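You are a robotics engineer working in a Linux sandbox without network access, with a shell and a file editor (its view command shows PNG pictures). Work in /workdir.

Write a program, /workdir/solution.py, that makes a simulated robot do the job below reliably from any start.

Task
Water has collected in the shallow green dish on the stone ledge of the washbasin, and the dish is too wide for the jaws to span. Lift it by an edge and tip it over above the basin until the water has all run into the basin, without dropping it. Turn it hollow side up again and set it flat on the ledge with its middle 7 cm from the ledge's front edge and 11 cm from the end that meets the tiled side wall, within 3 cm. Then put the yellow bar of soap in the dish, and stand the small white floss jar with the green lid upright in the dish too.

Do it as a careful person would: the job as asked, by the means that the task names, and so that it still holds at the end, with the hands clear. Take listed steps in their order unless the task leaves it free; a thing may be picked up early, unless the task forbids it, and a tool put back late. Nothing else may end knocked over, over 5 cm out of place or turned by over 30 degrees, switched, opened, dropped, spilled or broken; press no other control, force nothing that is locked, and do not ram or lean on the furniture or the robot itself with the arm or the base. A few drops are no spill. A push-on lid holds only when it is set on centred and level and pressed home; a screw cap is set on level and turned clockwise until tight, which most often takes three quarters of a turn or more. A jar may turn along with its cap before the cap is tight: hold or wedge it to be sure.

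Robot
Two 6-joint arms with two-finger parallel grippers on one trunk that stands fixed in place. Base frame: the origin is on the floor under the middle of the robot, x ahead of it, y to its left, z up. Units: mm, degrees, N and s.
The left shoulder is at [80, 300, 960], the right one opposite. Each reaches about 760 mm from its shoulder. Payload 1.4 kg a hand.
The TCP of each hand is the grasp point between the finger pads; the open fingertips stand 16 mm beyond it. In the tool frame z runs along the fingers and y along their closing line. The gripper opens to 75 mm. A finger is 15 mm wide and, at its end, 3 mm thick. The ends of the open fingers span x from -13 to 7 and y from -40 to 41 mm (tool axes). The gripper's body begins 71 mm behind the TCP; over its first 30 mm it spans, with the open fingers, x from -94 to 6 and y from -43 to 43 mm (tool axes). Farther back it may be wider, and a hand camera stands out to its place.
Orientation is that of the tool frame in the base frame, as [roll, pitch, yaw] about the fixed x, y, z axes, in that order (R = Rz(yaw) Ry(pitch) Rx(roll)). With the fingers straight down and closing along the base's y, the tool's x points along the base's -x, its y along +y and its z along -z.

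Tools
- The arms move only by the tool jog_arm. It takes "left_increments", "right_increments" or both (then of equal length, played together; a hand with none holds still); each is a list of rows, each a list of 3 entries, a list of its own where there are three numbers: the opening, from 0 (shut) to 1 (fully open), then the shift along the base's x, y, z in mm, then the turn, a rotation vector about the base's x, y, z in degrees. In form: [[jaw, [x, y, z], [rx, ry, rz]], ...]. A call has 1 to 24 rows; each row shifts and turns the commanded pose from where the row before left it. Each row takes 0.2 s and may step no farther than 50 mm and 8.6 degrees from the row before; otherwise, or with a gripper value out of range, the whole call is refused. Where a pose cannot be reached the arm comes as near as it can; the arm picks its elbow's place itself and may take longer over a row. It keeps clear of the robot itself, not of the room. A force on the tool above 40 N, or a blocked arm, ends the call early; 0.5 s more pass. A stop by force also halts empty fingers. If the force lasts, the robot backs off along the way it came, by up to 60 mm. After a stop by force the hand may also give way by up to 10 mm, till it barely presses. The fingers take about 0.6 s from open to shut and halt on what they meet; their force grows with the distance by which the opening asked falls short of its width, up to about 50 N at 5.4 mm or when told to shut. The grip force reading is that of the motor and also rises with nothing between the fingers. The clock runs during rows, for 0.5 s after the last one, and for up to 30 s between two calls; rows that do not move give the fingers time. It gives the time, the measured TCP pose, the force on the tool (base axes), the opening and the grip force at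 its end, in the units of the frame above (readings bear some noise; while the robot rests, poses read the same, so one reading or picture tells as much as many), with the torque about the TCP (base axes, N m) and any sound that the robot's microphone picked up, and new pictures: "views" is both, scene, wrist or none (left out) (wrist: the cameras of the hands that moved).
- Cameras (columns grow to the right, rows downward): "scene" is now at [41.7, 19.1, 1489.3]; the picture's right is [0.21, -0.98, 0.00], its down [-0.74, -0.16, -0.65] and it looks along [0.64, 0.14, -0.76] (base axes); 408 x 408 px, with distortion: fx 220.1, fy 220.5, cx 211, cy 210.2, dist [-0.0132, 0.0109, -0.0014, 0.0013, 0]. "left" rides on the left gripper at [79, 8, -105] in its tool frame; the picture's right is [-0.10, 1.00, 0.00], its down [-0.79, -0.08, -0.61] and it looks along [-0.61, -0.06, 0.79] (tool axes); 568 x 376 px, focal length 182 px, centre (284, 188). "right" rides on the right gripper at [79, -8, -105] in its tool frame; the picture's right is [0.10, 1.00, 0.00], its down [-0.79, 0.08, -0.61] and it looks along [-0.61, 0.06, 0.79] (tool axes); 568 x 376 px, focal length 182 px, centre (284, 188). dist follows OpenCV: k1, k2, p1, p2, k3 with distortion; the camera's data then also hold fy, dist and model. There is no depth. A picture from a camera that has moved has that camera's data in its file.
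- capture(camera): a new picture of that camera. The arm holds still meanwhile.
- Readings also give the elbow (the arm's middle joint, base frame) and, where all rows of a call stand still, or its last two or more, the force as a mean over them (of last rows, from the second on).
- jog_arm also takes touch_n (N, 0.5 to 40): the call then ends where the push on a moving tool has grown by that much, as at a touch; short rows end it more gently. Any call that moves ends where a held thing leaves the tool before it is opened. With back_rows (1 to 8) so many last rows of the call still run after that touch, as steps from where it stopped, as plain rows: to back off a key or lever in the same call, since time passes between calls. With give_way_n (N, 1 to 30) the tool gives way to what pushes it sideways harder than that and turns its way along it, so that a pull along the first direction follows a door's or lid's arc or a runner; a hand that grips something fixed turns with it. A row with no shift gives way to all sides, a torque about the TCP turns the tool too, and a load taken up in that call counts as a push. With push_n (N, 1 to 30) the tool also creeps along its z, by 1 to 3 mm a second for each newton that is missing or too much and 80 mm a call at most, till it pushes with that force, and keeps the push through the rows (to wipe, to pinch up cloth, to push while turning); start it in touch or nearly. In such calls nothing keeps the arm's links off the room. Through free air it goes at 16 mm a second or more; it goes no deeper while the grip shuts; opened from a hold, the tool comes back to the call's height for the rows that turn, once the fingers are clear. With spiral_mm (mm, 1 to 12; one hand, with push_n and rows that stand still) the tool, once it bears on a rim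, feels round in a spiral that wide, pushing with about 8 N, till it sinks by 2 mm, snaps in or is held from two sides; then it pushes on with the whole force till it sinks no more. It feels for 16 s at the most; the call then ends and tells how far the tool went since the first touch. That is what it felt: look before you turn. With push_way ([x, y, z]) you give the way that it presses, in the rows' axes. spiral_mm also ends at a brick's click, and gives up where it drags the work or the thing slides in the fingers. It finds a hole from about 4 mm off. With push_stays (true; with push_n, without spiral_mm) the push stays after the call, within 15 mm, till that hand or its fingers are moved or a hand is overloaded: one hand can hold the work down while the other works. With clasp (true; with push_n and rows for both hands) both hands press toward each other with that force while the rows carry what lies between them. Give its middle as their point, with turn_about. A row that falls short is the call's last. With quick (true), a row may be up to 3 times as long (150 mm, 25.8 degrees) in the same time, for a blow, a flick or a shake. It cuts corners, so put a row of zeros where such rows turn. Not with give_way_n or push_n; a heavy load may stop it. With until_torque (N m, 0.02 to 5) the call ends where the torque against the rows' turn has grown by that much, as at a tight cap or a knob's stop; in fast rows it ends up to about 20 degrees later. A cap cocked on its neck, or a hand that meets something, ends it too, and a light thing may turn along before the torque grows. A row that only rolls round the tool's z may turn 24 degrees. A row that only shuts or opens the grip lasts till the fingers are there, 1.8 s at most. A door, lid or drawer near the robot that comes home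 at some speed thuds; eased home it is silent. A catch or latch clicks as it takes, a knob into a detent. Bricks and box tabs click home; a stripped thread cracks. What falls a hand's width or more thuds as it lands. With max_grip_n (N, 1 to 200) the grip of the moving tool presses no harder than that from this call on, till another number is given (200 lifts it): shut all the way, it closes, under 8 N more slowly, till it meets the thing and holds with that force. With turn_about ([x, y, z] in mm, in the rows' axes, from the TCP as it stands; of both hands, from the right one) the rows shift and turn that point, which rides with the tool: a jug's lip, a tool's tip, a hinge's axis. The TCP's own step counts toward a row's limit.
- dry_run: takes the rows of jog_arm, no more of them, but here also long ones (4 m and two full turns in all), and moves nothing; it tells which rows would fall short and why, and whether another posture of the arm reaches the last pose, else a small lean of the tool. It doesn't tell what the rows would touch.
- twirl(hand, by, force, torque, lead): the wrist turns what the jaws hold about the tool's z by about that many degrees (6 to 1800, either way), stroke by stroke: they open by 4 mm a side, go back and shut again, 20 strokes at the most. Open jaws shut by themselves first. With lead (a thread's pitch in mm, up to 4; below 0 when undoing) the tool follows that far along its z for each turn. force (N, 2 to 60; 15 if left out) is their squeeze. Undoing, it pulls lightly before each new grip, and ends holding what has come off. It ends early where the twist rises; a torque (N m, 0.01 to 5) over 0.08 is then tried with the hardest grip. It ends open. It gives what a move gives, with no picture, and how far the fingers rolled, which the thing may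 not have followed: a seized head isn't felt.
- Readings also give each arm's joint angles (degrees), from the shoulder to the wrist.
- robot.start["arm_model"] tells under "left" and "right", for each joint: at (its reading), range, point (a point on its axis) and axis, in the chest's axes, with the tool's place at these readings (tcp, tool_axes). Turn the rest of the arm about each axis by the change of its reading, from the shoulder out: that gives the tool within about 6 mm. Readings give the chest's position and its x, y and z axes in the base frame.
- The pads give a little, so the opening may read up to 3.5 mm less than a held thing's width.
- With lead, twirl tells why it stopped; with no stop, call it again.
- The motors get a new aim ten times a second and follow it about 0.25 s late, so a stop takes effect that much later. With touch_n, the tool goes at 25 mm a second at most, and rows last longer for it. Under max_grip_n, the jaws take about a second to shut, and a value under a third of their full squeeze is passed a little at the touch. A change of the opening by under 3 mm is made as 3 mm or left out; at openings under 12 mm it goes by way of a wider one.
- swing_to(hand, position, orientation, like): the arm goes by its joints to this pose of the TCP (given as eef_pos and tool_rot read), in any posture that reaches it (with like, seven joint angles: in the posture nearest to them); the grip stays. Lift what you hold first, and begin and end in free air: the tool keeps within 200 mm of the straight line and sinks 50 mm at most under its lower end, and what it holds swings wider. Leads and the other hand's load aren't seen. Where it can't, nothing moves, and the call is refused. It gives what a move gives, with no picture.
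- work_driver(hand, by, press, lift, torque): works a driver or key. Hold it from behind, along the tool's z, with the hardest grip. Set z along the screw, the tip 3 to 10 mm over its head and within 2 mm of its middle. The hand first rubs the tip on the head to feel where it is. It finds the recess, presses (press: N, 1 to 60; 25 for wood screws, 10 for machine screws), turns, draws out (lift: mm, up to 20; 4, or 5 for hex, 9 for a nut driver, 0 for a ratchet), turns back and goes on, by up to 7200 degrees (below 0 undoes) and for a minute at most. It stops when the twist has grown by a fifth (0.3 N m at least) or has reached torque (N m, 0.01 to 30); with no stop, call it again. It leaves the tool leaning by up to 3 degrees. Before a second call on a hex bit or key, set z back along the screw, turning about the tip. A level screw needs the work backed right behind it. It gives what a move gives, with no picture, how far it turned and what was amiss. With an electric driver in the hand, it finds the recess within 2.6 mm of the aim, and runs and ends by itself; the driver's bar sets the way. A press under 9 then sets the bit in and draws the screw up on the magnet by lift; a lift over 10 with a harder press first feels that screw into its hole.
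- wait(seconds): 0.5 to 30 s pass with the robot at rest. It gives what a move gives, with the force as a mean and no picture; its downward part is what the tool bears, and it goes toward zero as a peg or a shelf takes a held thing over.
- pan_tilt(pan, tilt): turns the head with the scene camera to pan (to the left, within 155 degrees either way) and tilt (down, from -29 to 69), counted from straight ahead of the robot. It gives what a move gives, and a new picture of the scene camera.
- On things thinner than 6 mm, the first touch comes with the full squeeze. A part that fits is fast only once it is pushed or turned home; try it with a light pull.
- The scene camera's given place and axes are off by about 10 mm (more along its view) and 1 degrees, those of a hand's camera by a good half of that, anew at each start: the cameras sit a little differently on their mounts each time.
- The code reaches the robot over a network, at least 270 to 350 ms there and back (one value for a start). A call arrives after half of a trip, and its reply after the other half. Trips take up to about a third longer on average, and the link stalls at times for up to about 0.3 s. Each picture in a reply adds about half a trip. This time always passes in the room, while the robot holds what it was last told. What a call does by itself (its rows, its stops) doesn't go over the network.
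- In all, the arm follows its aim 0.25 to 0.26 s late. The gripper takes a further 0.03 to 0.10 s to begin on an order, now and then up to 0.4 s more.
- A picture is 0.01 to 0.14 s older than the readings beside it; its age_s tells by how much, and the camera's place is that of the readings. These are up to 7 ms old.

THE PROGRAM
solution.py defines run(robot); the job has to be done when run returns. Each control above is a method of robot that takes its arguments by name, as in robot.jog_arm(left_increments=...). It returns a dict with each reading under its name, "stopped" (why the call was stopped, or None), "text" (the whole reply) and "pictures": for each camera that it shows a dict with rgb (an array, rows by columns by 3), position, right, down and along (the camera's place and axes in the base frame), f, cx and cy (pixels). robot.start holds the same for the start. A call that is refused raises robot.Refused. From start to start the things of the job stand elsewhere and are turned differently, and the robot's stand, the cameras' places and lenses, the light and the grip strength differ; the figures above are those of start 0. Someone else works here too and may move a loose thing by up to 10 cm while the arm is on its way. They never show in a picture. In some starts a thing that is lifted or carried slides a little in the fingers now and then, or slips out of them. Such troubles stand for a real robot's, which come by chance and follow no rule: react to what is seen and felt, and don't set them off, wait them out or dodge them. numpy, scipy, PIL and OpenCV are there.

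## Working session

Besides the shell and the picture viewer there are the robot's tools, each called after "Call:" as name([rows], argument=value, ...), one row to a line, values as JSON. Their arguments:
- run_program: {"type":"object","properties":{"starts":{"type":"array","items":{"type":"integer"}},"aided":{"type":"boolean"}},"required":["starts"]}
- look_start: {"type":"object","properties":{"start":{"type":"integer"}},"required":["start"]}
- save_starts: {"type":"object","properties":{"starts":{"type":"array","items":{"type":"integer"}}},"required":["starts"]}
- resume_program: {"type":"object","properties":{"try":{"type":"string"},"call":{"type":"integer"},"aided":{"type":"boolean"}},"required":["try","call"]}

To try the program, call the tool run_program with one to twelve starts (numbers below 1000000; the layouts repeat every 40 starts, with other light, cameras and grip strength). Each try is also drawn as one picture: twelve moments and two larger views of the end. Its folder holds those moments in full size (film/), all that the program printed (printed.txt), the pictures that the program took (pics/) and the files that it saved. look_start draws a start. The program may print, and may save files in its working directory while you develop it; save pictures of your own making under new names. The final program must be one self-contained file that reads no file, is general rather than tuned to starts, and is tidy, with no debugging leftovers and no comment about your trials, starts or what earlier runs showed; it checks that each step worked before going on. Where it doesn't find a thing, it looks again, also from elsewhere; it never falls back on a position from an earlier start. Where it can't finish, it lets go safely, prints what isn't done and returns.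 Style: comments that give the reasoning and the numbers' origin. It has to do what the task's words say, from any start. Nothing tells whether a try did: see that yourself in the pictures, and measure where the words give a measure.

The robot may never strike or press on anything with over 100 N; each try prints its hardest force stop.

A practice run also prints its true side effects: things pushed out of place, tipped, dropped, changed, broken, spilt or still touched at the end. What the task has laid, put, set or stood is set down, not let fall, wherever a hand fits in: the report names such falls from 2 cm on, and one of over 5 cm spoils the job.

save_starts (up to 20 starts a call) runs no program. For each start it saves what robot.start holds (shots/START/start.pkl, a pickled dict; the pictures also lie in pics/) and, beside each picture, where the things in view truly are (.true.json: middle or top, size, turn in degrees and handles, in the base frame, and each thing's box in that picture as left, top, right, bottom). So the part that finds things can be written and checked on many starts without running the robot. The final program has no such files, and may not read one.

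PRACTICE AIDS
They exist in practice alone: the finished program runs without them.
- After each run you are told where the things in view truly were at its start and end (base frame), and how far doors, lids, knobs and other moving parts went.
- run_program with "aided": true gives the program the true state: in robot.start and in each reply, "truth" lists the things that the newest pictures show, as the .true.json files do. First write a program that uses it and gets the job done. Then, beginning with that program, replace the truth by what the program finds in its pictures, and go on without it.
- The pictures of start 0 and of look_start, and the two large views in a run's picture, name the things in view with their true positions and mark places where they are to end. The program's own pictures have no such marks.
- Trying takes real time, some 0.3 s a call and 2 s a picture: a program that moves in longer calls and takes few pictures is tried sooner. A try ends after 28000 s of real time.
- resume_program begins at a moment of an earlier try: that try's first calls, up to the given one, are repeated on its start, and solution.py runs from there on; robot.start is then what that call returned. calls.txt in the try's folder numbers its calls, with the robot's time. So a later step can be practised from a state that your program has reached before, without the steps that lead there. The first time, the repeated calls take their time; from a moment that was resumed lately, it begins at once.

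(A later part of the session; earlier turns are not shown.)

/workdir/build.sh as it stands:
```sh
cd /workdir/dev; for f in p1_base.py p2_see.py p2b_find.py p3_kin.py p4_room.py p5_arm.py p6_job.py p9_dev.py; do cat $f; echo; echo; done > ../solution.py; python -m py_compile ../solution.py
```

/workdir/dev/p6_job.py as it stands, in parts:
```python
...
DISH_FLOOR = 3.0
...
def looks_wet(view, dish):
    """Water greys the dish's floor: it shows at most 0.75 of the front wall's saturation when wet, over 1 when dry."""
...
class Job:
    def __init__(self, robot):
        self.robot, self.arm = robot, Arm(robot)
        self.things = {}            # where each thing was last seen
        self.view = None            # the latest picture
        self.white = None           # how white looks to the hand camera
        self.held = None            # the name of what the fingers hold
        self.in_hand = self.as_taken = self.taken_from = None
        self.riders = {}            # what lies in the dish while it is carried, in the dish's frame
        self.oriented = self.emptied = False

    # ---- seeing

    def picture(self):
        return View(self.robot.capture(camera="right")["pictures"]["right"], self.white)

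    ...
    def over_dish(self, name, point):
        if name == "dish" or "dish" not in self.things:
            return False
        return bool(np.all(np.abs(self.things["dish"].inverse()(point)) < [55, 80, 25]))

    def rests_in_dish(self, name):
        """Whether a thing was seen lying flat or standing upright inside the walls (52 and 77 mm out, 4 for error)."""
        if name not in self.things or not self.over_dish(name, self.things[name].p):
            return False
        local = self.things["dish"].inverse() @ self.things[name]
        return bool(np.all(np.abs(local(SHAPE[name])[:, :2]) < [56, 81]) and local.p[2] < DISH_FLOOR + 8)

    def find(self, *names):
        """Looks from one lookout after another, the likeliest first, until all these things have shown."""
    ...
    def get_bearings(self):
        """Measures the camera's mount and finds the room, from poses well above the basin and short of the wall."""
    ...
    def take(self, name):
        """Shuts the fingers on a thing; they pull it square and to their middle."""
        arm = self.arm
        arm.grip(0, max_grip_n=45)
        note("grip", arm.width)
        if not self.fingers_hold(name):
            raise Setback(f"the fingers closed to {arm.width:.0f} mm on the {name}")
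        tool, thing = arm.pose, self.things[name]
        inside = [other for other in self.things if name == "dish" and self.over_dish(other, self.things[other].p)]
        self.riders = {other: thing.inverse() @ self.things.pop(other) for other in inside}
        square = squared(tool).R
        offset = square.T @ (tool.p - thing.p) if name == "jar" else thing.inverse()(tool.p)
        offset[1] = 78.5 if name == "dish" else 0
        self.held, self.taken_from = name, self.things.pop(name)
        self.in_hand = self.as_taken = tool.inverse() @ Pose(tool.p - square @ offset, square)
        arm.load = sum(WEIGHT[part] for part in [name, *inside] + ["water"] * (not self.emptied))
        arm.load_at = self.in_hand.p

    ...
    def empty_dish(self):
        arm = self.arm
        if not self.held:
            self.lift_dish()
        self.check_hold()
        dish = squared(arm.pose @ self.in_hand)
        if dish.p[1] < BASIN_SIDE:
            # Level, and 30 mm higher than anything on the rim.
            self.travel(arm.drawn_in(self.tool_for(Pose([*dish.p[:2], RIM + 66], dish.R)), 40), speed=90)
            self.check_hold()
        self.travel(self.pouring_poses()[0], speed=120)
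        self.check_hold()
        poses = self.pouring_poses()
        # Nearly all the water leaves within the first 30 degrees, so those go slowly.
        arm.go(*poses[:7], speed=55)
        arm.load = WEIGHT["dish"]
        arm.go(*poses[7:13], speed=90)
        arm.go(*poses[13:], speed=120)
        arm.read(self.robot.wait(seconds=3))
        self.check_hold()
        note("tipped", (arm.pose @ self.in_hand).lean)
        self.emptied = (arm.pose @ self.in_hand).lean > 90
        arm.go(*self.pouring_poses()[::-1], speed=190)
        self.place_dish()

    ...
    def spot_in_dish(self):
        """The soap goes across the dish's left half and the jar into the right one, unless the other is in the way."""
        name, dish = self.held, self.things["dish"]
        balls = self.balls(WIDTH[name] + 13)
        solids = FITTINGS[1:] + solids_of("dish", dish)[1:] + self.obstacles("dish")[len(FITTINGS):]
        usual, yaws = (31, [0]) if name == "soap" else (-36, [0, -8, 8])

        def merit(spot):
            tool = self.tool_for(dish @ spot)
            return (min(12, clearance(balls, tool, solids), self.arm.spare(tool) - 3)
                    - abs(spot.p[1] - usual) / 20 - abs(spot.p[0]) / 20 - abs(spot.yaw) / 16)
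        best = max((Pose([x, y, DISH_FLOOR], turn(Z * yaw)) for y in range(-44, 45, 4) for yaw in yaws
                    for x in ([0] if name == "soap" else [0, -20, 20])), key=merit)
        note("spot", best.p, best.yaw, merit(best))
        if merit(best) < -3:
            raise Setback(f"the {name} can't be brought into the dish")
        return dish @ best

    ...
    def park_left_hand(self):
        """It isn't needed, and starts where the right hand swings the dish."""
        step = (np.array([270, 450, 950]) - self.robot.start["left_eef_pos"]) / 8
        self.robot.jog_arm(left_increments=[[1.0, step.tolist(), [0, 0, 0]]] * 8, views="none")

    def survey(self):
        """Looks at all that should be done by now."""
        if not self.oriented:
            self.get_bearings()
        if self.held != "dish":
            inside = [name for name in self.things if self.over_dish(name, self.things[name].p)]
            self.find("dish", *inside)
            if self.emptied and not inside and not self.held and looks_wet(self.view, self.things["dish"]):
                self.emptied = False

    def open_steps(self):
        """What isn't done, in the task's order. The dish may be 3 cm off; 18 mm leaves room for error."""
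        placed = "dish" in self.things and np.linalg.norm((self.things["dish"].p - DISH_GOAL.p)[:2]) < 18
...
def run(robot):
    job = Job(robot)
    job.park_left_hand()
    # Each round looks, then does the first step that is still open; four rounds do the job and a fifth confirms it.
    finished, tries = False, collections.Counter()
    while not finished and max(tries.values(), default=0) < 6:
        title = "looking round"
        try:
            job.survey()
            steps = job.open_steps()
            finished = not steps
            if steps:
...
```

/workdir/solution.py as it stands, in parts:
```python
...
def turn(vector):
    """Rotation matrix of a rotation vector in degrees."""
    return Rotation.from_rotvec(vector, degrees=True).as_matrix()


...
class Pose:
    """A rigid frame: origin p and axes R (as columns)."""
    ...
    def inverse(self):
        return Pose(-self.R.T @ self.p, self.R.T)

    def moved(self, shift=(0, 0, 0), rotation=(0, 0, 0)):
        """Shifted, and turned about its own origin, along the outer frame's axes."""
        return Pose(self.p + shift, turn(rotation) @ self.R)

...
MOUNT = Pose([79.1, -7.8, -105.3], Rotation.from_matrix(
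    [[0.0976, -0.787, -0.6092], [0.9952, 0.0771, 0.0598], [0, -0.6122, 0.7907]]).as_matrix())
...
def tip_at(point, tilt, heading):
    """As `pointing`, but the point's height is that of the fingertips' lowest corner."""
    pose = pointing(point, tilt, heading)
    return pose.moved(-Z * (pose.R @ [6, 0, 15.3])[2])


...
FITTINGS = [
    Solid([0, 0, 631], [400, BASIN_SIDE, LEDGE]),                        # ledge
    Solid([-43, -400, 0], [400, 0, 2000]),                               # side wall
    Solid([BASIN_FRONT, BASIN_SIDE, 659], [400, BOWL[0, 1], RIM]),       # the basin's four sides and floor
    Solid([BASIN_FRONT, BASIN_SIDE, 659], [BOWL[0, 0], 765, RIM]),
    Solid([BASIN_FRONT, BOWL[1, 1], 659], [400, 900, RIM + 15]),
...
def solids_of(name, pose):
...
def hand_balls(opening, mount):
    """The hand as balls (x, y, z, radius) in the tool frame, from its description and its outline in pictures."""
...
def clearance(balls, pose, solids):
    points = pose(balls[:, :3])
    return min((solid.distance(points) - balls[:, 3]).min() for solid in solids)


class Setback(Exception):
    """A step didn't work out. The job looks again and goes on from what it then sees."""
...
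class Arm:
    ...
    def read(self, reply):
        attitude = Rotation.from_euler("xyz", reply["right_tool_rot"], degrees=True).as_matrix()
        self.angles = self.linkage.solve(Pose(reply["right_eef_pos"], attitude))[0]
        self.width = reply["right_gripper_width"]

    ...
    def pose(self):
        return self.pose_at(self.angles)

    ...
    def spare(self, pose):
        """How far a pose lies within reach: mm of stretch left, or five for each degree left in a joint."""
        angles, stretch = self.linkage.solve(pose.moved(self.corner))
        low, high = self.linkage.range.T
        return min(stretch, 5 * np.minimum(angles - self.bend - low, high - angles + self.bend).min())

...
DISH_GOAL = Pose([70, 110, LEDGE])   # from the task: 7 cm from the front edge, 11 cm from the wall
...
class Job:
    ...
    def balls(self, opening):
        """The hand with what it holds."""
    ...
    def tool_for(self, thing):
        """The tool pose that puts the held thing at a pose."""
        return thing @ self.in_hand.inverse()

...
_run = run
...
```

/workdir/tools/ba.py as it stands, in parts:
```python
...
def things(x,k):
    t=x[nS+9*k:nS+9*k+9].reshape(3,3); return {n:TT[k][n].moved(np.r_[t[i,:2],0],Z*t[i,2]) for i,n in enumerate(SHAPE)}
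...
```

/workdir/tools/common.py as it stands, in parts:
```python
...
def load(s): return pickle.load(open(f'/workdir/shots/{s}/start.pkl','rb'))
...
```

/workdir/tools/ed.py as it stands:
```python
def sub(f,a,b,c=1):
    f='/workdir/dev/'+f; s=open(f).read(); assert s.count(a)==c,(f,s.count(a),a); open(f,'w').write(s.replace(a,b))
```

Call:
run_program(starts=[22,20,30,18,3,24,0,33], aided=true)

```text
start 22: the program ran to its end; ended at 180 s after 88 calls; force stops 0; side effects: none; picture: runs/020_start22/film.png
truly, at the start (base frame, mm): laundry tablet dish middle [649.0, -237.0, 760.0], turned 90.0 degrees; wash basin middle [713.0, 193.0, 615.0], turned 0.0 degrees; vanity ledge top [750.0, -190.0, 748.0], turned 0.0 degrees; laundry soap bar middle [627.0, -18.0, 813.0], turned -174.0 degrees; floss jar middle [481.0, 49.0, 818.0], turned -161.0 degrees; teal hand towel middle [698.0, 553.0, 766.0], its own corners [[543.0, 465.0, 747.0], [558.0, 465.0, 762.0], [561.0, 439.0, 754.0], [543.0, 471.0, 781.0]], 28% lying open; toothbrush middle [802.0, 315.0, 809.0], turned 92.0 degrees; toothbrush middle [822.0, 335.0, 809.0], turned 86.0 degrees; basin tap lever middle [826.0, 193.0, 898.0], turned to -0.0 degrees (shut 0.0, open 28.0)
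truly, at the end (base frame, mm): laundry tablet dish middle [635.0, -224.0, 760.0], turned 89.0 degrees; wash basin middle [713.0, 193.0, 615.0], turned 0.0 degrees; vanity ledge top [750.0, -190.0, 748.0], turned 0.0 degrees; laundry soap bar middle [637.0, -206.0, 765.0], turned 179.0 degrees; floss jar middle [632.0, -265.0, 770.0], turned -175.0 degrees
truly, parts that move: basin tap lever turns from 0 (shut) to 28 (open) degrees: -0 at the start, -0 to -0 on the way, -0 at the end; hand wash pump slides from 0 (shut) to 13 (open) mm: -0 at the start, -0 to -0 on the way, -0 at the end
fault ('drop', 'jar', 1)
Done.

start 20: the program ran to its end; ended at 209 s after 104 calls; force stops 0; side effects: none; picture: runs/020_start20/film.png
truly, at the start (base frame, mm): laundry tablet dish middle [667.0, -194.0, 760.0], turned 90.0 degrees; wash basin middle [713.0, 243.0, 615.0], turned 0.0 degrees; vanity ledge top [750.0, -140.0, 748.0], turned 0.0 degrees; laundry soap bar middle [630.0, 25.0, 813.0], turned 0.0 degrees; floss jar middle [486.0, 44.0, 818.0], turned 19.0 degrees; toothbrush middle [802.0, 365.0, 809.0], turned 92.0 degrees; basin tap lever middle [826.0, 243.0, 898.0], turned to -0.0 degrees (shut 0.0, open 28.0); toothbrush middle [822.0, 385.0, 809.0], turned 86.0 degrees; teal hand towel middle [698.0, 603.0, 766.0], its own corners [[543.0, 515.0, 747.0], [558.0, 515.0, 762.0], [561.0, 489.0, 754.0], [543.0, 521.0, 781.0]], 28% lying open
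truly, at the end (base frame, mm): laundry tablet dish middle [638.0, -172.0, 760.0], turned 90.0 degrees; wash basin middle [713.0, 243.0, 615.0], turned 0.0 degrees; vanity ledge top [750.0, -140.0, 748.0], turned 0.0 degrees; laundry soap bar middle [640.0, -150.0, 765.0], turned -4.0 degrees; floss jar middle [643.0, -213.0, 770.0], turned -4.0 degrees
truly, parts that move: basin tap lever turns from 0 (shut) to 28 (open) degrees: -0 at the start, -0 to -0 on the way, -0 at the end; hand wash pump slides from 0 (shut) to 13 (open) mm: -0 at the start, -0 to -0 on the way, -0 at the end
fault ('drop', 'soap', 1, 1)
putting the soap in the dish: the soap has slipped out
Done.

start 30: the program ran to its end; ended at 197 s after 102 calls; force stops 0; side effects: none; picture: runs/020_start30/film.png
truly, at the start (base frame, mm): laundry tablet dish middle [708.0, -180.0, 760.0], turned 90.0 degrees; wash basin middle [713.0, 243.0, 615.0], turned 0.0 degrees; vanity ledge top [750.0, -140.0, 748.0], turned 0.0 degrees; laundry soap bar middle [568.0, 29.0, 813.0], turned 10.0 degrees; floss jar middle [481.0, 45.0, 818.0], turned 74.0 degrees; toothbrush middle [802.0, 365.0, 809.0], turned 92.0 degrees; basin tap lever middle [826.0, 243.0, 898.0], turned to -0.0 degrees (shut 0.0, open 28.0); toothbrush middle [822.0, 385.0, 809.0], turned 86.0 degrees; teal hand towel middle [698.0, 603.0, 766.0], its own corners [[543.0, 515.0, 747.0], [558.0, 515.0, 762.0], [561.0, 489.0, 754.0], [543.0, 521.0, 781.0]], 28% lying open
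truly, at the end (base frame, mm): laundry tablet dish middle [633.0, -170.0, 760.0], turned 89.0 degrees; wash basin middle [713.0, 243.0, 615.0], turned 0.0 degrees; vanity ledge top [750.0, -140.0, 748.0], turned 0.0 degrees; laundry soap bar middle [634.0, -149.0, 765.0], turned 0.0 degrees; floss jar middle [633.0, -210.0, 770.0], turned 44.0 degrees
truly, parts that move: basin tap lever turns from 0 (shut) to 28 (open) degrees: -0 at the start, -0 to -0 on the way, -0 at the end; hand wash pump slides from 0 (shut) to 13 (open) mm: -0 at the start, -0 to -0 on the way, -0 at the end
fault ('drop', 'jar', 1, 1)
standing the jar in the dish: the jar has slipped out
Done.

start 18: the program ran to its end; ended at 196 s after 98 calls; force stops 0; side effects: none; picture: runs/020_start18/film.png
truly, at the start (base frame, mm): laundry tablet dish middle [636.0, -79.0, 760.0], turned 90.0 degrees; wash basin middle [713.0, 293.0, 615.0], turned 0.0 degrees; vanity ledge top [750.0, -90.0, 748.0], turned 0.0 degrees; laundry soap bar middle [630.0, 75.0, 813.0], turned 0.0 degrees; floss jar middle [555.0, 71.0, 818.0], turned 36.0 degrees; basin tap lever middle [826.0, 293.0, 898.0], turned to -0.0 degrees (shut 0.0, open 28.0); toothbrush middle [802.0, 415.0, 809.0], turned 92.0 degrees
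truly, at the end (base frame, mm): laundry tablet dish middle [632.0, -117.0, 760.0], turned 90.0 degrees; wash basin middle [713.0, 293.0, 615.0], turned 0.0 degrees; vanity ledge top [750.0, -90.0, 748.0], turned 0.0 degrees; laundry soap bar middle [635.0, -92.0, 765.0], turned -3.0 degrees; floss jar middle [634.0, -160.0, 770.0], turned 13.0 degrees
truly, parts that move: basin tap lever turns from 0 (shut) to 28 (open) degrees: -0 at the start, -0 to -0 on the way, -0 at the end; hand wash pump slides from 0 (shut) to 13 (open) mm: -0 at the start, -0 to -0 on the way, -0 at the end
fault ('drop', 'dish', 1, 1)
pouring the water out: the dish has slipped out
Done.

start 3: the program ran to its end; ended at 259 s after 127 calls; force stops 0; side effects: none; picture: runs/020_start3/film.png
truly, at the start (base frame, mm): laundry tablet dish middle [620.0, -191.0, 760.0], turned 90.0 degrees; wash basin middle [713.0, 243.0, 615.0], turned 0.0 degrees; vanity ledge top [750.0, -140.0, 748.0], turned 0.0 degrees; laundry soap bar middle [630.0, 25.0, 813.0], turned 0.0 degrees; floss jar middle [512.0, 29.0, 818.0], turned 106.0 degrees; toothbrush middle [802.0, 365.0, 809.0], turned 92.0 degrees; basin tap lever middle [826.0, 243.0, 898.0], turned to -0.0 degrees (shut 0.0, open 28.0); toothbrush middle [822.0, 385.0, 809.0], turned 86.0 degrees; teal hand towel middle [698.0, 603.0, 766.0], its own corners [[543.0, 515.0, 747.0], [558.0, 515.0, 762.0], [561.0, 489.0, 754.0], [543.0, 521.0, 781.0]], 28% lying open
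truly, at the end (base frame, mm): laundry tablet dish middle [639.0, -180.0, 760.0], turned 89.0 degrees; wash basin middle [713.0, 243.0, 615.0], turned 0.0 degrees; vanity ledge top [750.0, -140.0, 748.0], turned 0.0 degrees; laundry soap bar middle [631.0, -59.0, 761.0], turned 24.0 degrees; floss jar middle [512.0, 29.0, 818.0], turned 106.0 degrees
truly, parts that move: basin tap lever turns from 0 (shut) to 28 (open) degrees: -0 at the start, -0 to -0 on the way, -0 at the end; hand wash pump slides from 0 (shut) to 13 (open) mm: -0 at the start, -0 to -0 on the way, -0 at the end
fault ('lay', 'soap', [55, 238, 748], 20)
putting the soap in the dish: laid elsewhere
putting the soap in the dish: the soap can't be reached
putting the soap in the dish: the soap can't be reached
putting the soap in the dish: the soap can't be reached
putting the soap in the dish: the soap can't be reached
putting the soap in the dish: the soap can't be reached
Not done: putting the soap in the dish; standing the jar in the dish.

start 24: the program ran to its end; ended at 209 s after 108 calls; force stops 0; side effects: none; picture: runs/020_start24/film.png
truly, at the start (base frame, mm): laundry tablet dish middle [666.0, -195.0, 760.0], turned 90.0 degrees; wash basin middle [713.0, 243.0, 615.0], turned 0.0 degrees; vanity ledge top [750.0, -140.0, 748.0], turned 0.0 degrees; laundry soap bar middle [664.0, 25.0, 813.0], turned 5.0 degrees; floss jar middle [546.0, 23.0, 818.0], turned -55.0 degrees; toothbrush middle [802.0, 365.0, 809.0], turned 92.0 degrees; basin tap lever middle [826.0, 243.0, 898.0], turned to -0.0 degrees (shut 0.0, open 28.0); teal hand towel middle [698.0, 603.0, 766.0], its own corners [[543.0, 515.0, 747.0], [558.0, 515.0, 762.0], [561.0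, 489.0, 754.0], [543.0, 521.0, 781.0]], 28% lying open; toothbrush middle [822.0, 385.0, 809.0], turned 86.0 degrees
truly, at the end (base frame, mm): laundry tablet dish middle [635.0, -173.0, 760.0], turned 90.0 degrees; wash basin middle [713.0, 243.0, 615.0], turned 0.0 degrees; vanity ledge top [750.0, -140.0, 748.0], turned 0.0 degrees; laundry soap bar middle [640.0, -153.0, 765.0], turned -5.0 degrees; floss jar middle [639.0, -214.0, 770.0], turned -70.0 degrees
truly, parts that move: basin tap lever turns from 0 (shut) to 28 (open) degrees: -0 at the start, -0 to -0 on the way, -0 at the end; hand wash pump slides from 0 (shut) to 13 (open) mm: -0 at the start, -0 to -0 on the way, -0 at the end
fault ('redish', 'soap', [40, 35, 0], -8)
putting the soap in the dish: a pose is out of reach
Done.

start 0: the program ran to its end; ended at 179 s after 86 calls; force stops 0; side effects: none; picture: runs/020_start0/film.png
truly, at the start (base frame, mm): laundry tablet dish middle [673.0, -151.0, 760.0], turned 90.0 degrees; wash basin middle [713.0, 243.0, 615.0], turned 0.0 degrees; vanity ledge top [750.0, -140.0, 748.0], turned 0.0 degrees; laundry soap bar middle [630.0, 25.0, 813.0], turned 0.0 degrees; floss jar middle [490.0, 26.0, 818.0], turned -160.0 degrees; toothbrush middle [802.0, 365.0, 809.0], turned 92.0 degrees; basin tap lever middle [826.0, 243.0, 898.0], turned to -0.0 degrees (shut 0.0, open 28.0); toothbrush middle [822.0, 385.0, 809.0], turned 86.0 degrees; teal hand towel middle [698.0, 603.0, 766.0], its own corners [[543.0, 515.0, 747.0], [558.0, 515.0, 762.0], [561.0, 489.0, 754.0], [543.0, 521.0, 781.0]], 28% lying open
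truly, at the end (base frame, mm): laundry tablet dish middle [635.0, -171.0, 760.0], turned 90.0 degrees; wash basin middle [713.0, 243.0, 615.0], turned 0.0 degrees; vanity ledge top [750.0, -140.0, 748.0], turned 0.0 degrees; laundry soap bar middle [636.0, -153.0, 765.0], turned -5.0 degrees; floss jar middle [616.0, -212.0, 770.0], turned -175.0 degrees
truly, parts that move: basin tap lever turns from 0 (shut) to 28 (open) degrees: -0 at the start, -0 to -0 on the way, -0 at the end; hand wash pump slides from 0 (shut) to 13 (open) mm: -0 at the start, -0 to -0 on the way, -0 at the end
fault ('shift', 'dish', [-50, -60, 0])
Done.

start 33: the program ran to its end; ended at 182 s after 89 calls; force stops 0; side effects: none; picture: runs/020_start33/film.png
truly, at the start (base frame, mm): laundry tablet dish middle [664.0, -201.0, 760.0], turned 90.0 degrees; wash basin middle [713.0, 193.0, 615.0], turned 0.0 degrees; vanity ledge top [750.0, -190.0, 748.0], turned 0.0 degrees; laundry soap bar middle [693.0, -18.0, 813.0], turned 178.0 degrees; floss jar middle [484.0, 10.0, 818.0], turned 108.0 degrees; teal hand towel middle [698.0, 553.0, 766.0], its own corners [[543.0, 465.0, 747.0], [558.0, 465.0, 762.0], [561.0, 439.0, 754.0], [543.0, 471.0, 781.0]], 28% lying open; toothbrush middle [802.0, 315.0, 809.0], turned 92.0 degrees; toothbrush middle [822.0, 335.0, 809.0], turned 86.0 degrees; basin tap lever middle [826.0, 193.0, 898.0], turned to -0.0 degrees (shut 0.0, open 28.0)
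truly, at the end (base frame, mm): laundry tablet dish middle [636.0, -220.0, 760.0], turned 89.0 degrees; wash basin middle [713.0, 193.0, 615.0], turned 0.0 degrees; vanity ledge top [750.0, -190.0, 748.0], turned 0.0 degrees; laundry soap bar middle [641.0, -188.0, 765.0], turned 179.0 degrees; floss jar middle [636.0, -255.0, 770.0], turned 84.0 degrees
truly, parts that move: basin tap lever turns from 0 (shut) to 28 (open) degrees: -0 at the start, -0 to -0 on the way, -0 at the end; hand wash pump slides from 0 (shut) to 13 (open) mm: -0 at the start, -0 to -0 on the way, -0 at the end
fault ('shift', 'jar', [0, 80, 0])
Done.
```

```bash
cd /workdir; sh build.sh; cd tools; cat > t_spot.py <<'E'
import sys; src=open('/workdir/solution.py').read(); exec(src)
class R: start=pickle.load(open('/workdir/shots/0/start.pkl','rb'))
job=Job(R()); job.things={'dish':DISH_GOAL}; job.held='soap'; job.arm.state[6:]=563,-230
names=['wall','bas1','bas2','bas3','bas4','floor','tap','toil','d_front','d_back','d_right','d_left']
for tilt in (34,46,58,66):
  for gx,z in ((0,5),(-22,5),(-32,5),(-22,3)):
    job.in_hand=tip_at([gx,0,z],tilt,0).inverse(); balls=job.balls(65); s=''
    for x in (0,6):
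        tool=job.tool_for(DISH_GOAL@Pose([x,28,3])); c=[clearance(balls,tool,[q]) for q in FITTINGS[1:]+solids_of('dish',DISH_GOAL)[1:]]
        k=int(np.argmin(c)); s+=f' x{x}: {names[k]} {c[k]:.1f} ledge {clearance(hand_balls(65,MOUNT),tool,FITTINGS[:1]):.1f} spare {job.arm.spare(tool):.0f}'
    print(tilt,gx,z,s)
E
python t_spot.py; grep -h 'choose soap' ../runs/017_start78/notes.txt ../runs/017_start51/notes.txt
```

```text
34 0 5  x0: d_left 10.3 ledge 8.2 spare 17 x6: d_back 6.2 ledge 8.2 spare 12
34 -22 5  x0: d_left 10.3 ledge 8.2 spare 37 x6: d_back 6.2 ledge 8.2 spare 32
34 -32 5  x0: d_front 10.2 ledge 8.2 spare 46 x6: d_back 6.2 ledge 8.2 spare 41
34 -22 3  x0: d_left 9.8 ledge 6.2 spare 37 x6: d_back 6.2 ledge 6.2 spare 32
46 0 5  x0: d_left 8.9 ledge 8.2 spare 60 x6: d_back 6.2 ledge 8.2 spare 55
46 -22 5  x0: d_left 8.9 ledge 8.2 spare 80 x6: d_back 6.2 ledge 8.2 spare 75
46 -32 5  x0: d_front 6.5 ledge 8.2 spare 89 x6: d_back 6.2 ledge 8.2 spare 84
46 -22 3  x0: d_left 8.1 ledge 6.2 spare 80 x6: d_back 6.2 ledge 6.2 spare 75
58 0 5  x0: d_left 5.8 ledge 8.2 spare 96 x6: d_left 5.8 ledge 8.2 spare 91
58 -22 5  x0: d_left 5.8 ledge 8.2 spare 116 x6: d_left 5.8 ledge 8.2 spare 110
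58 -32 5  x0: d_front 1.7 ledge 8.2 spare 125 x6: d_front 4.6 ledge 8.2 spare 119
58 -22 3  x0: d_left 4.4 ledge 6.2 spare 116 x6: d_left 4.4 ledge 6.2 spare 110
66 0 5  x0: d_left 3.5 ledge 8.1 spare 114 x6: d_left 3.5 ledge 8.1 spare 108
66 -22 5  x0: d_front 3.7 ledge 8.1 spare 133 x6: d_left 3.5 ledge 8.1 spare 128
66 -32 5  x0: d_front -0.7 ledge 8.1 spare 142 x6: d_front 0.7 ledge 8.1 spare 137
66 -22 3  x0: d_front 2.0 ledge 6.1 spare 133 x6: d_left 1.5 ledge 6.1 spare 127
[54] choose soap (5.38 [-22.4  -2.1  16.7] 66.00 15.00 14.99)
[55] choose soap (8.68 [-22.4  -2.2  18.2] 58.00 15.00 34.63)
```

```bash
cd /workdir/tools; python - <<'E'
from ed import sub
sub('p6_job.py','''        usual, yaws = (31, [0]) if name == "soap" else (-36, [0, -8, 8])
''','''        usual, xs, yaws = (31, [0, 5], [0]) if name == "soap" else (-36, [0, -20, 20], [0, -8, 8])
''')
sub('p6_job.py','''        best = max((Pose([x, y, DISH_FLOOR], turn(Z * yaw)) for y in range(-44, 45, 4) for yaw in yaws
                    for x in ([0] if name == "soap" else [0, -20, 20])), key=merit)
''','''        best = max((Pose([x, y, DISH_FLOOR], turn(Z * yaw)) for x in xs for y in range(-44, 45, 4) for yaw in yaws),
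                   key=merit)
''')
sub('p6_job.py','''        if merit(best) < -3:
''','''        # A finger that meets the dish's wall up to 5 mm early merely ends the way down there.
        if merit(best) < -5:
''')
sub('p6_job.py','''        self.oriented = self.emptied = False
''','''        self.oriented = self.emptied = False
        self.pours = 0
        self.left_hand = robot.start["left_eef_pos"]
''')
sub('p6_job.py','''        self.emptied = (arm.pose @ self.in_hand).lean > 90
''','''        self.emptied = (arm.pose @ self.in_hand).lean > 90
        self.pours += self.emptied
''')
sub('p6_job.py','''        step = (np.array([270, 450, 950]) - self.robot.start["left_eef_pos"]) / 8
        self.robot.jog_arm(left_increments=[[1.0, step.tolist(), [0, 0, 0]]] * 8, views="none")
''','''        parked = np.array([270, 450, 950])
        row = [1.0, ((parked - self.left_hand) / 10).tolist(), [0, 0, 0]]
        self.left_hand = self.robot.jog_arm(left_increments=[row] * 10, views="none")["left_eef_pos"]
        if np.linalg.norm(parked - self.left_hand) > 60:
            raise Setback("the left hand didn't get out of the way")
''')
sub('p6_job.py','''        if not self.oriented:
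            self.get_bearings()
        if self.held != "dish":
            inside = [name for name in self.things if self.over_dish(name, self.things[name].p)]
            self.find("dish", *inside)
            if self.emptied and not inside and not self.held and looks_wet(self.view, self.things["dish"]):
                self.emptied = False
''','''        if not self.oriented:
            self.park_left_hand()
            self.get_bearings()
        if self.held != "dish":
            inside = self.over_the_dish()
            self.find("dish", *inside)
            # A dish that has twice hung past upright is empty, whatever a sheen on its floor suggests.
            if self.pours == 1 and not inside and not self.held and looks_wet(self.view, self.things["dish"]):
                self.emptied = False
''')
sub('p6_job.py','''    job.park_left_hand()
''','')
sub('p6_job.py','''        inside = [other for other in self.things if name == "dish" and self.over_dish(other, self.things[other].p)]
''','''        inside = self.over_the_dish() if name == "dish" else []
''')
sub('p6_job.py','''    def rests_in_dish(self, name):''','''    def dish_contents(self):
        return [name for name, pose in self.things.items() if self.over_dish(name, pose.p)]

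    def rests_in_dish(self, name):''')
sub('p6_job.py','self.over_the_dish()','self.dish_contents()',2)
sub('p6_job.py','''        if name not in self.things or not self.over_dish(name, self.things[name].p):
            return False
        local''','''        if name not in self.dish_contents():
            return False
        local''')
E
cd ..; sh build.sh; python - <<'E'
import sys; src=open('/workdir/solution.py').read(); exec(src)
import warnings
# degenerate pictures must not crash the vision code
st=pickle.load(open('/workdir/shots/0/start.pkl','rb'))
class Refused(Exception): pass
for kind in ('black','white','noise','green'):
    class R:
        start=st; Refused=Refused; n=0
        def __init__(s): s.p=Pose(st['right_eef_pos'],Rotation.from_euler('xyz',st['right_tool_rot'],degrees=True).as_matrix()); s.l=np.array(st['left_eef_pos']); s.w=75
        def rep(s): s.n+=1; return dict(right_eef_pos=s.p.p,right_tool_rot=Rotation.from_matrix(s.p.R).as_euler('xyz',degrees=True),right_gripper_width=s.w,left_eef_pos=s.l,stopped=None)
        def jog_arm(s,right_increments=(),left_increments=(),**k):
            for j,a,b in right_increments: s.p=s.p.moved(a,b); s.w=75*j
            for j,a,b in left_increments: s.l=s.l+a
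            return s.rep()
        def wait(s,**k): return s.rep()
        def capture(s,**k):
            p=dict(st['pictures']['right']); sh=p['rgb'].shape
            p['rgb']={'black':np.zeros(sh),'white':np.full(sh,255),'noise':np.random.rand(*sh)*255,'green':np.zeros(sh)+[20,140,110]}[kind].astype(np.uint8)
            return {'pictures':{'right':p}}
    r=R(); import io,contextlib
    b=io.StringIO()
    with contextlib.redirect_stdout(b):
        _run(r)
        j=Job(R()); j.arm.state[6:]=560,-280; j.things={'dish':DISH_GOAL,'soap':Pose([70,305,800]),'jar':Pose([-70,305,800])}
        try: j.find('dish')
        except Setback as e: print(e)
    print(kind,r.n,b.getvalue().split('\n')[-4:])
E
```

```text
black 47 ["looking round: can't see the dish", 'Not done: pouring the water out; setting the dish in its place; putting the soap in the dish; standing the jar in the dish.', "can't see the dish", '']
white 54 ["looking round: can't make out the ledge", 'Not done: pouring the water out; setting the dish in its place; putting the soap in the dish; standing the jar in the dish.', "can't see the dish", '']
noise 54 ["looking round: can't make out the ledge", 'Not done: pouring the water out; setting the dish in its place; putting the soap in the dish; standing the jar in the dish.', "can't see the dish", '']
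green 47 ["looking round: can't see the dish", 'Not done: pouring the water out; setting the dish in its place; putting the soap in the dish; standing the jar in the dish.', "can't see the dish", '']
numpy/_core/fromnumeric.py:3860: RuntimeWarning: Mean of empty slice.
  return _methods._mean(a, axis=axis, dtype=dtype,
numpy/_core/_methods.py:144: RuntimeWarning: invalid value encountered in scalar divide
  ret = ret.dtype.type(ret / rcount)
```

```bash
cd /workdir/tools; cat > t_bear.py <<'E'
import sys,glob; src=open('/workdir/solution.py').read(); exec(src)
_fr=find_room; S=[]
def find_room(v,r):
    x=_fr(v,r)
    if r>100: S.append(x)
    return x
for run in sorted(glob.glob('/workdir/runs/01[78]*')):
    log=pickle.load(open(run+'/log.pkl','rb'))
    class R:
        start=log[0][2]; k=1; Refused=KeyError
        def __getattr__(s,n):
            def f(**k): s.k+=1; assert log[s.k][0]==n; return log[s.k][2]
            return f
    S.clear(); j=Job(R()); j.look=lambda **k:None; j.get_bearings()
    m=np.median([s[0] for s in S],axis=0)
    print(run[-5:],[f'{s[1]:.2f}/{np.linalg.norm(s[0]-m):.0f}' for s in S],end=' |')
E
python t_bear.py | tr -d "',"
```

```text
art51 [0.57/1 0.67/14 0.63/2] |art59 [0.49/2 0.72/4 0.57/1] |art61 [0.69/2 0.73/0 0.62/2] |art65 [0.62/1 0.71/0 0.61/4] |art68 [0.61/1 0.78/0 0.67/2] |art73 [0.74/1 0.68/3 0.69/4] |art77 [0.69/1 0.69/1 0.69/7] |art78 [0.52/2 0.67/4 0.54/2] |t1017 [0.73/3 0.70/1 0.62/6] |10390 [0.75/2 0.77/2 0.71/6] |11431 [0.68/1 0.72/0 0.71/2] |12472 [0.62/5 0.68/0 0.67/5] |t2058 [0.62/0 0.73/3 0.65/2] |t3100 [0.60/5 0.65/0 0.64/3] |t4142 [0.82/3 0.70/1 0.62/0] |t5183 [0.70/0 0.72/3 0.71/1] |t6224 [0.77/1 0.72/0 0.56/4] |t7266 [0.57/1 0.71/6 0.61/8] |t8307 [0.60/5 0.67/1 0.61/2] |t9349 [0.54/7 0.66/5 0.60/2] |
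```

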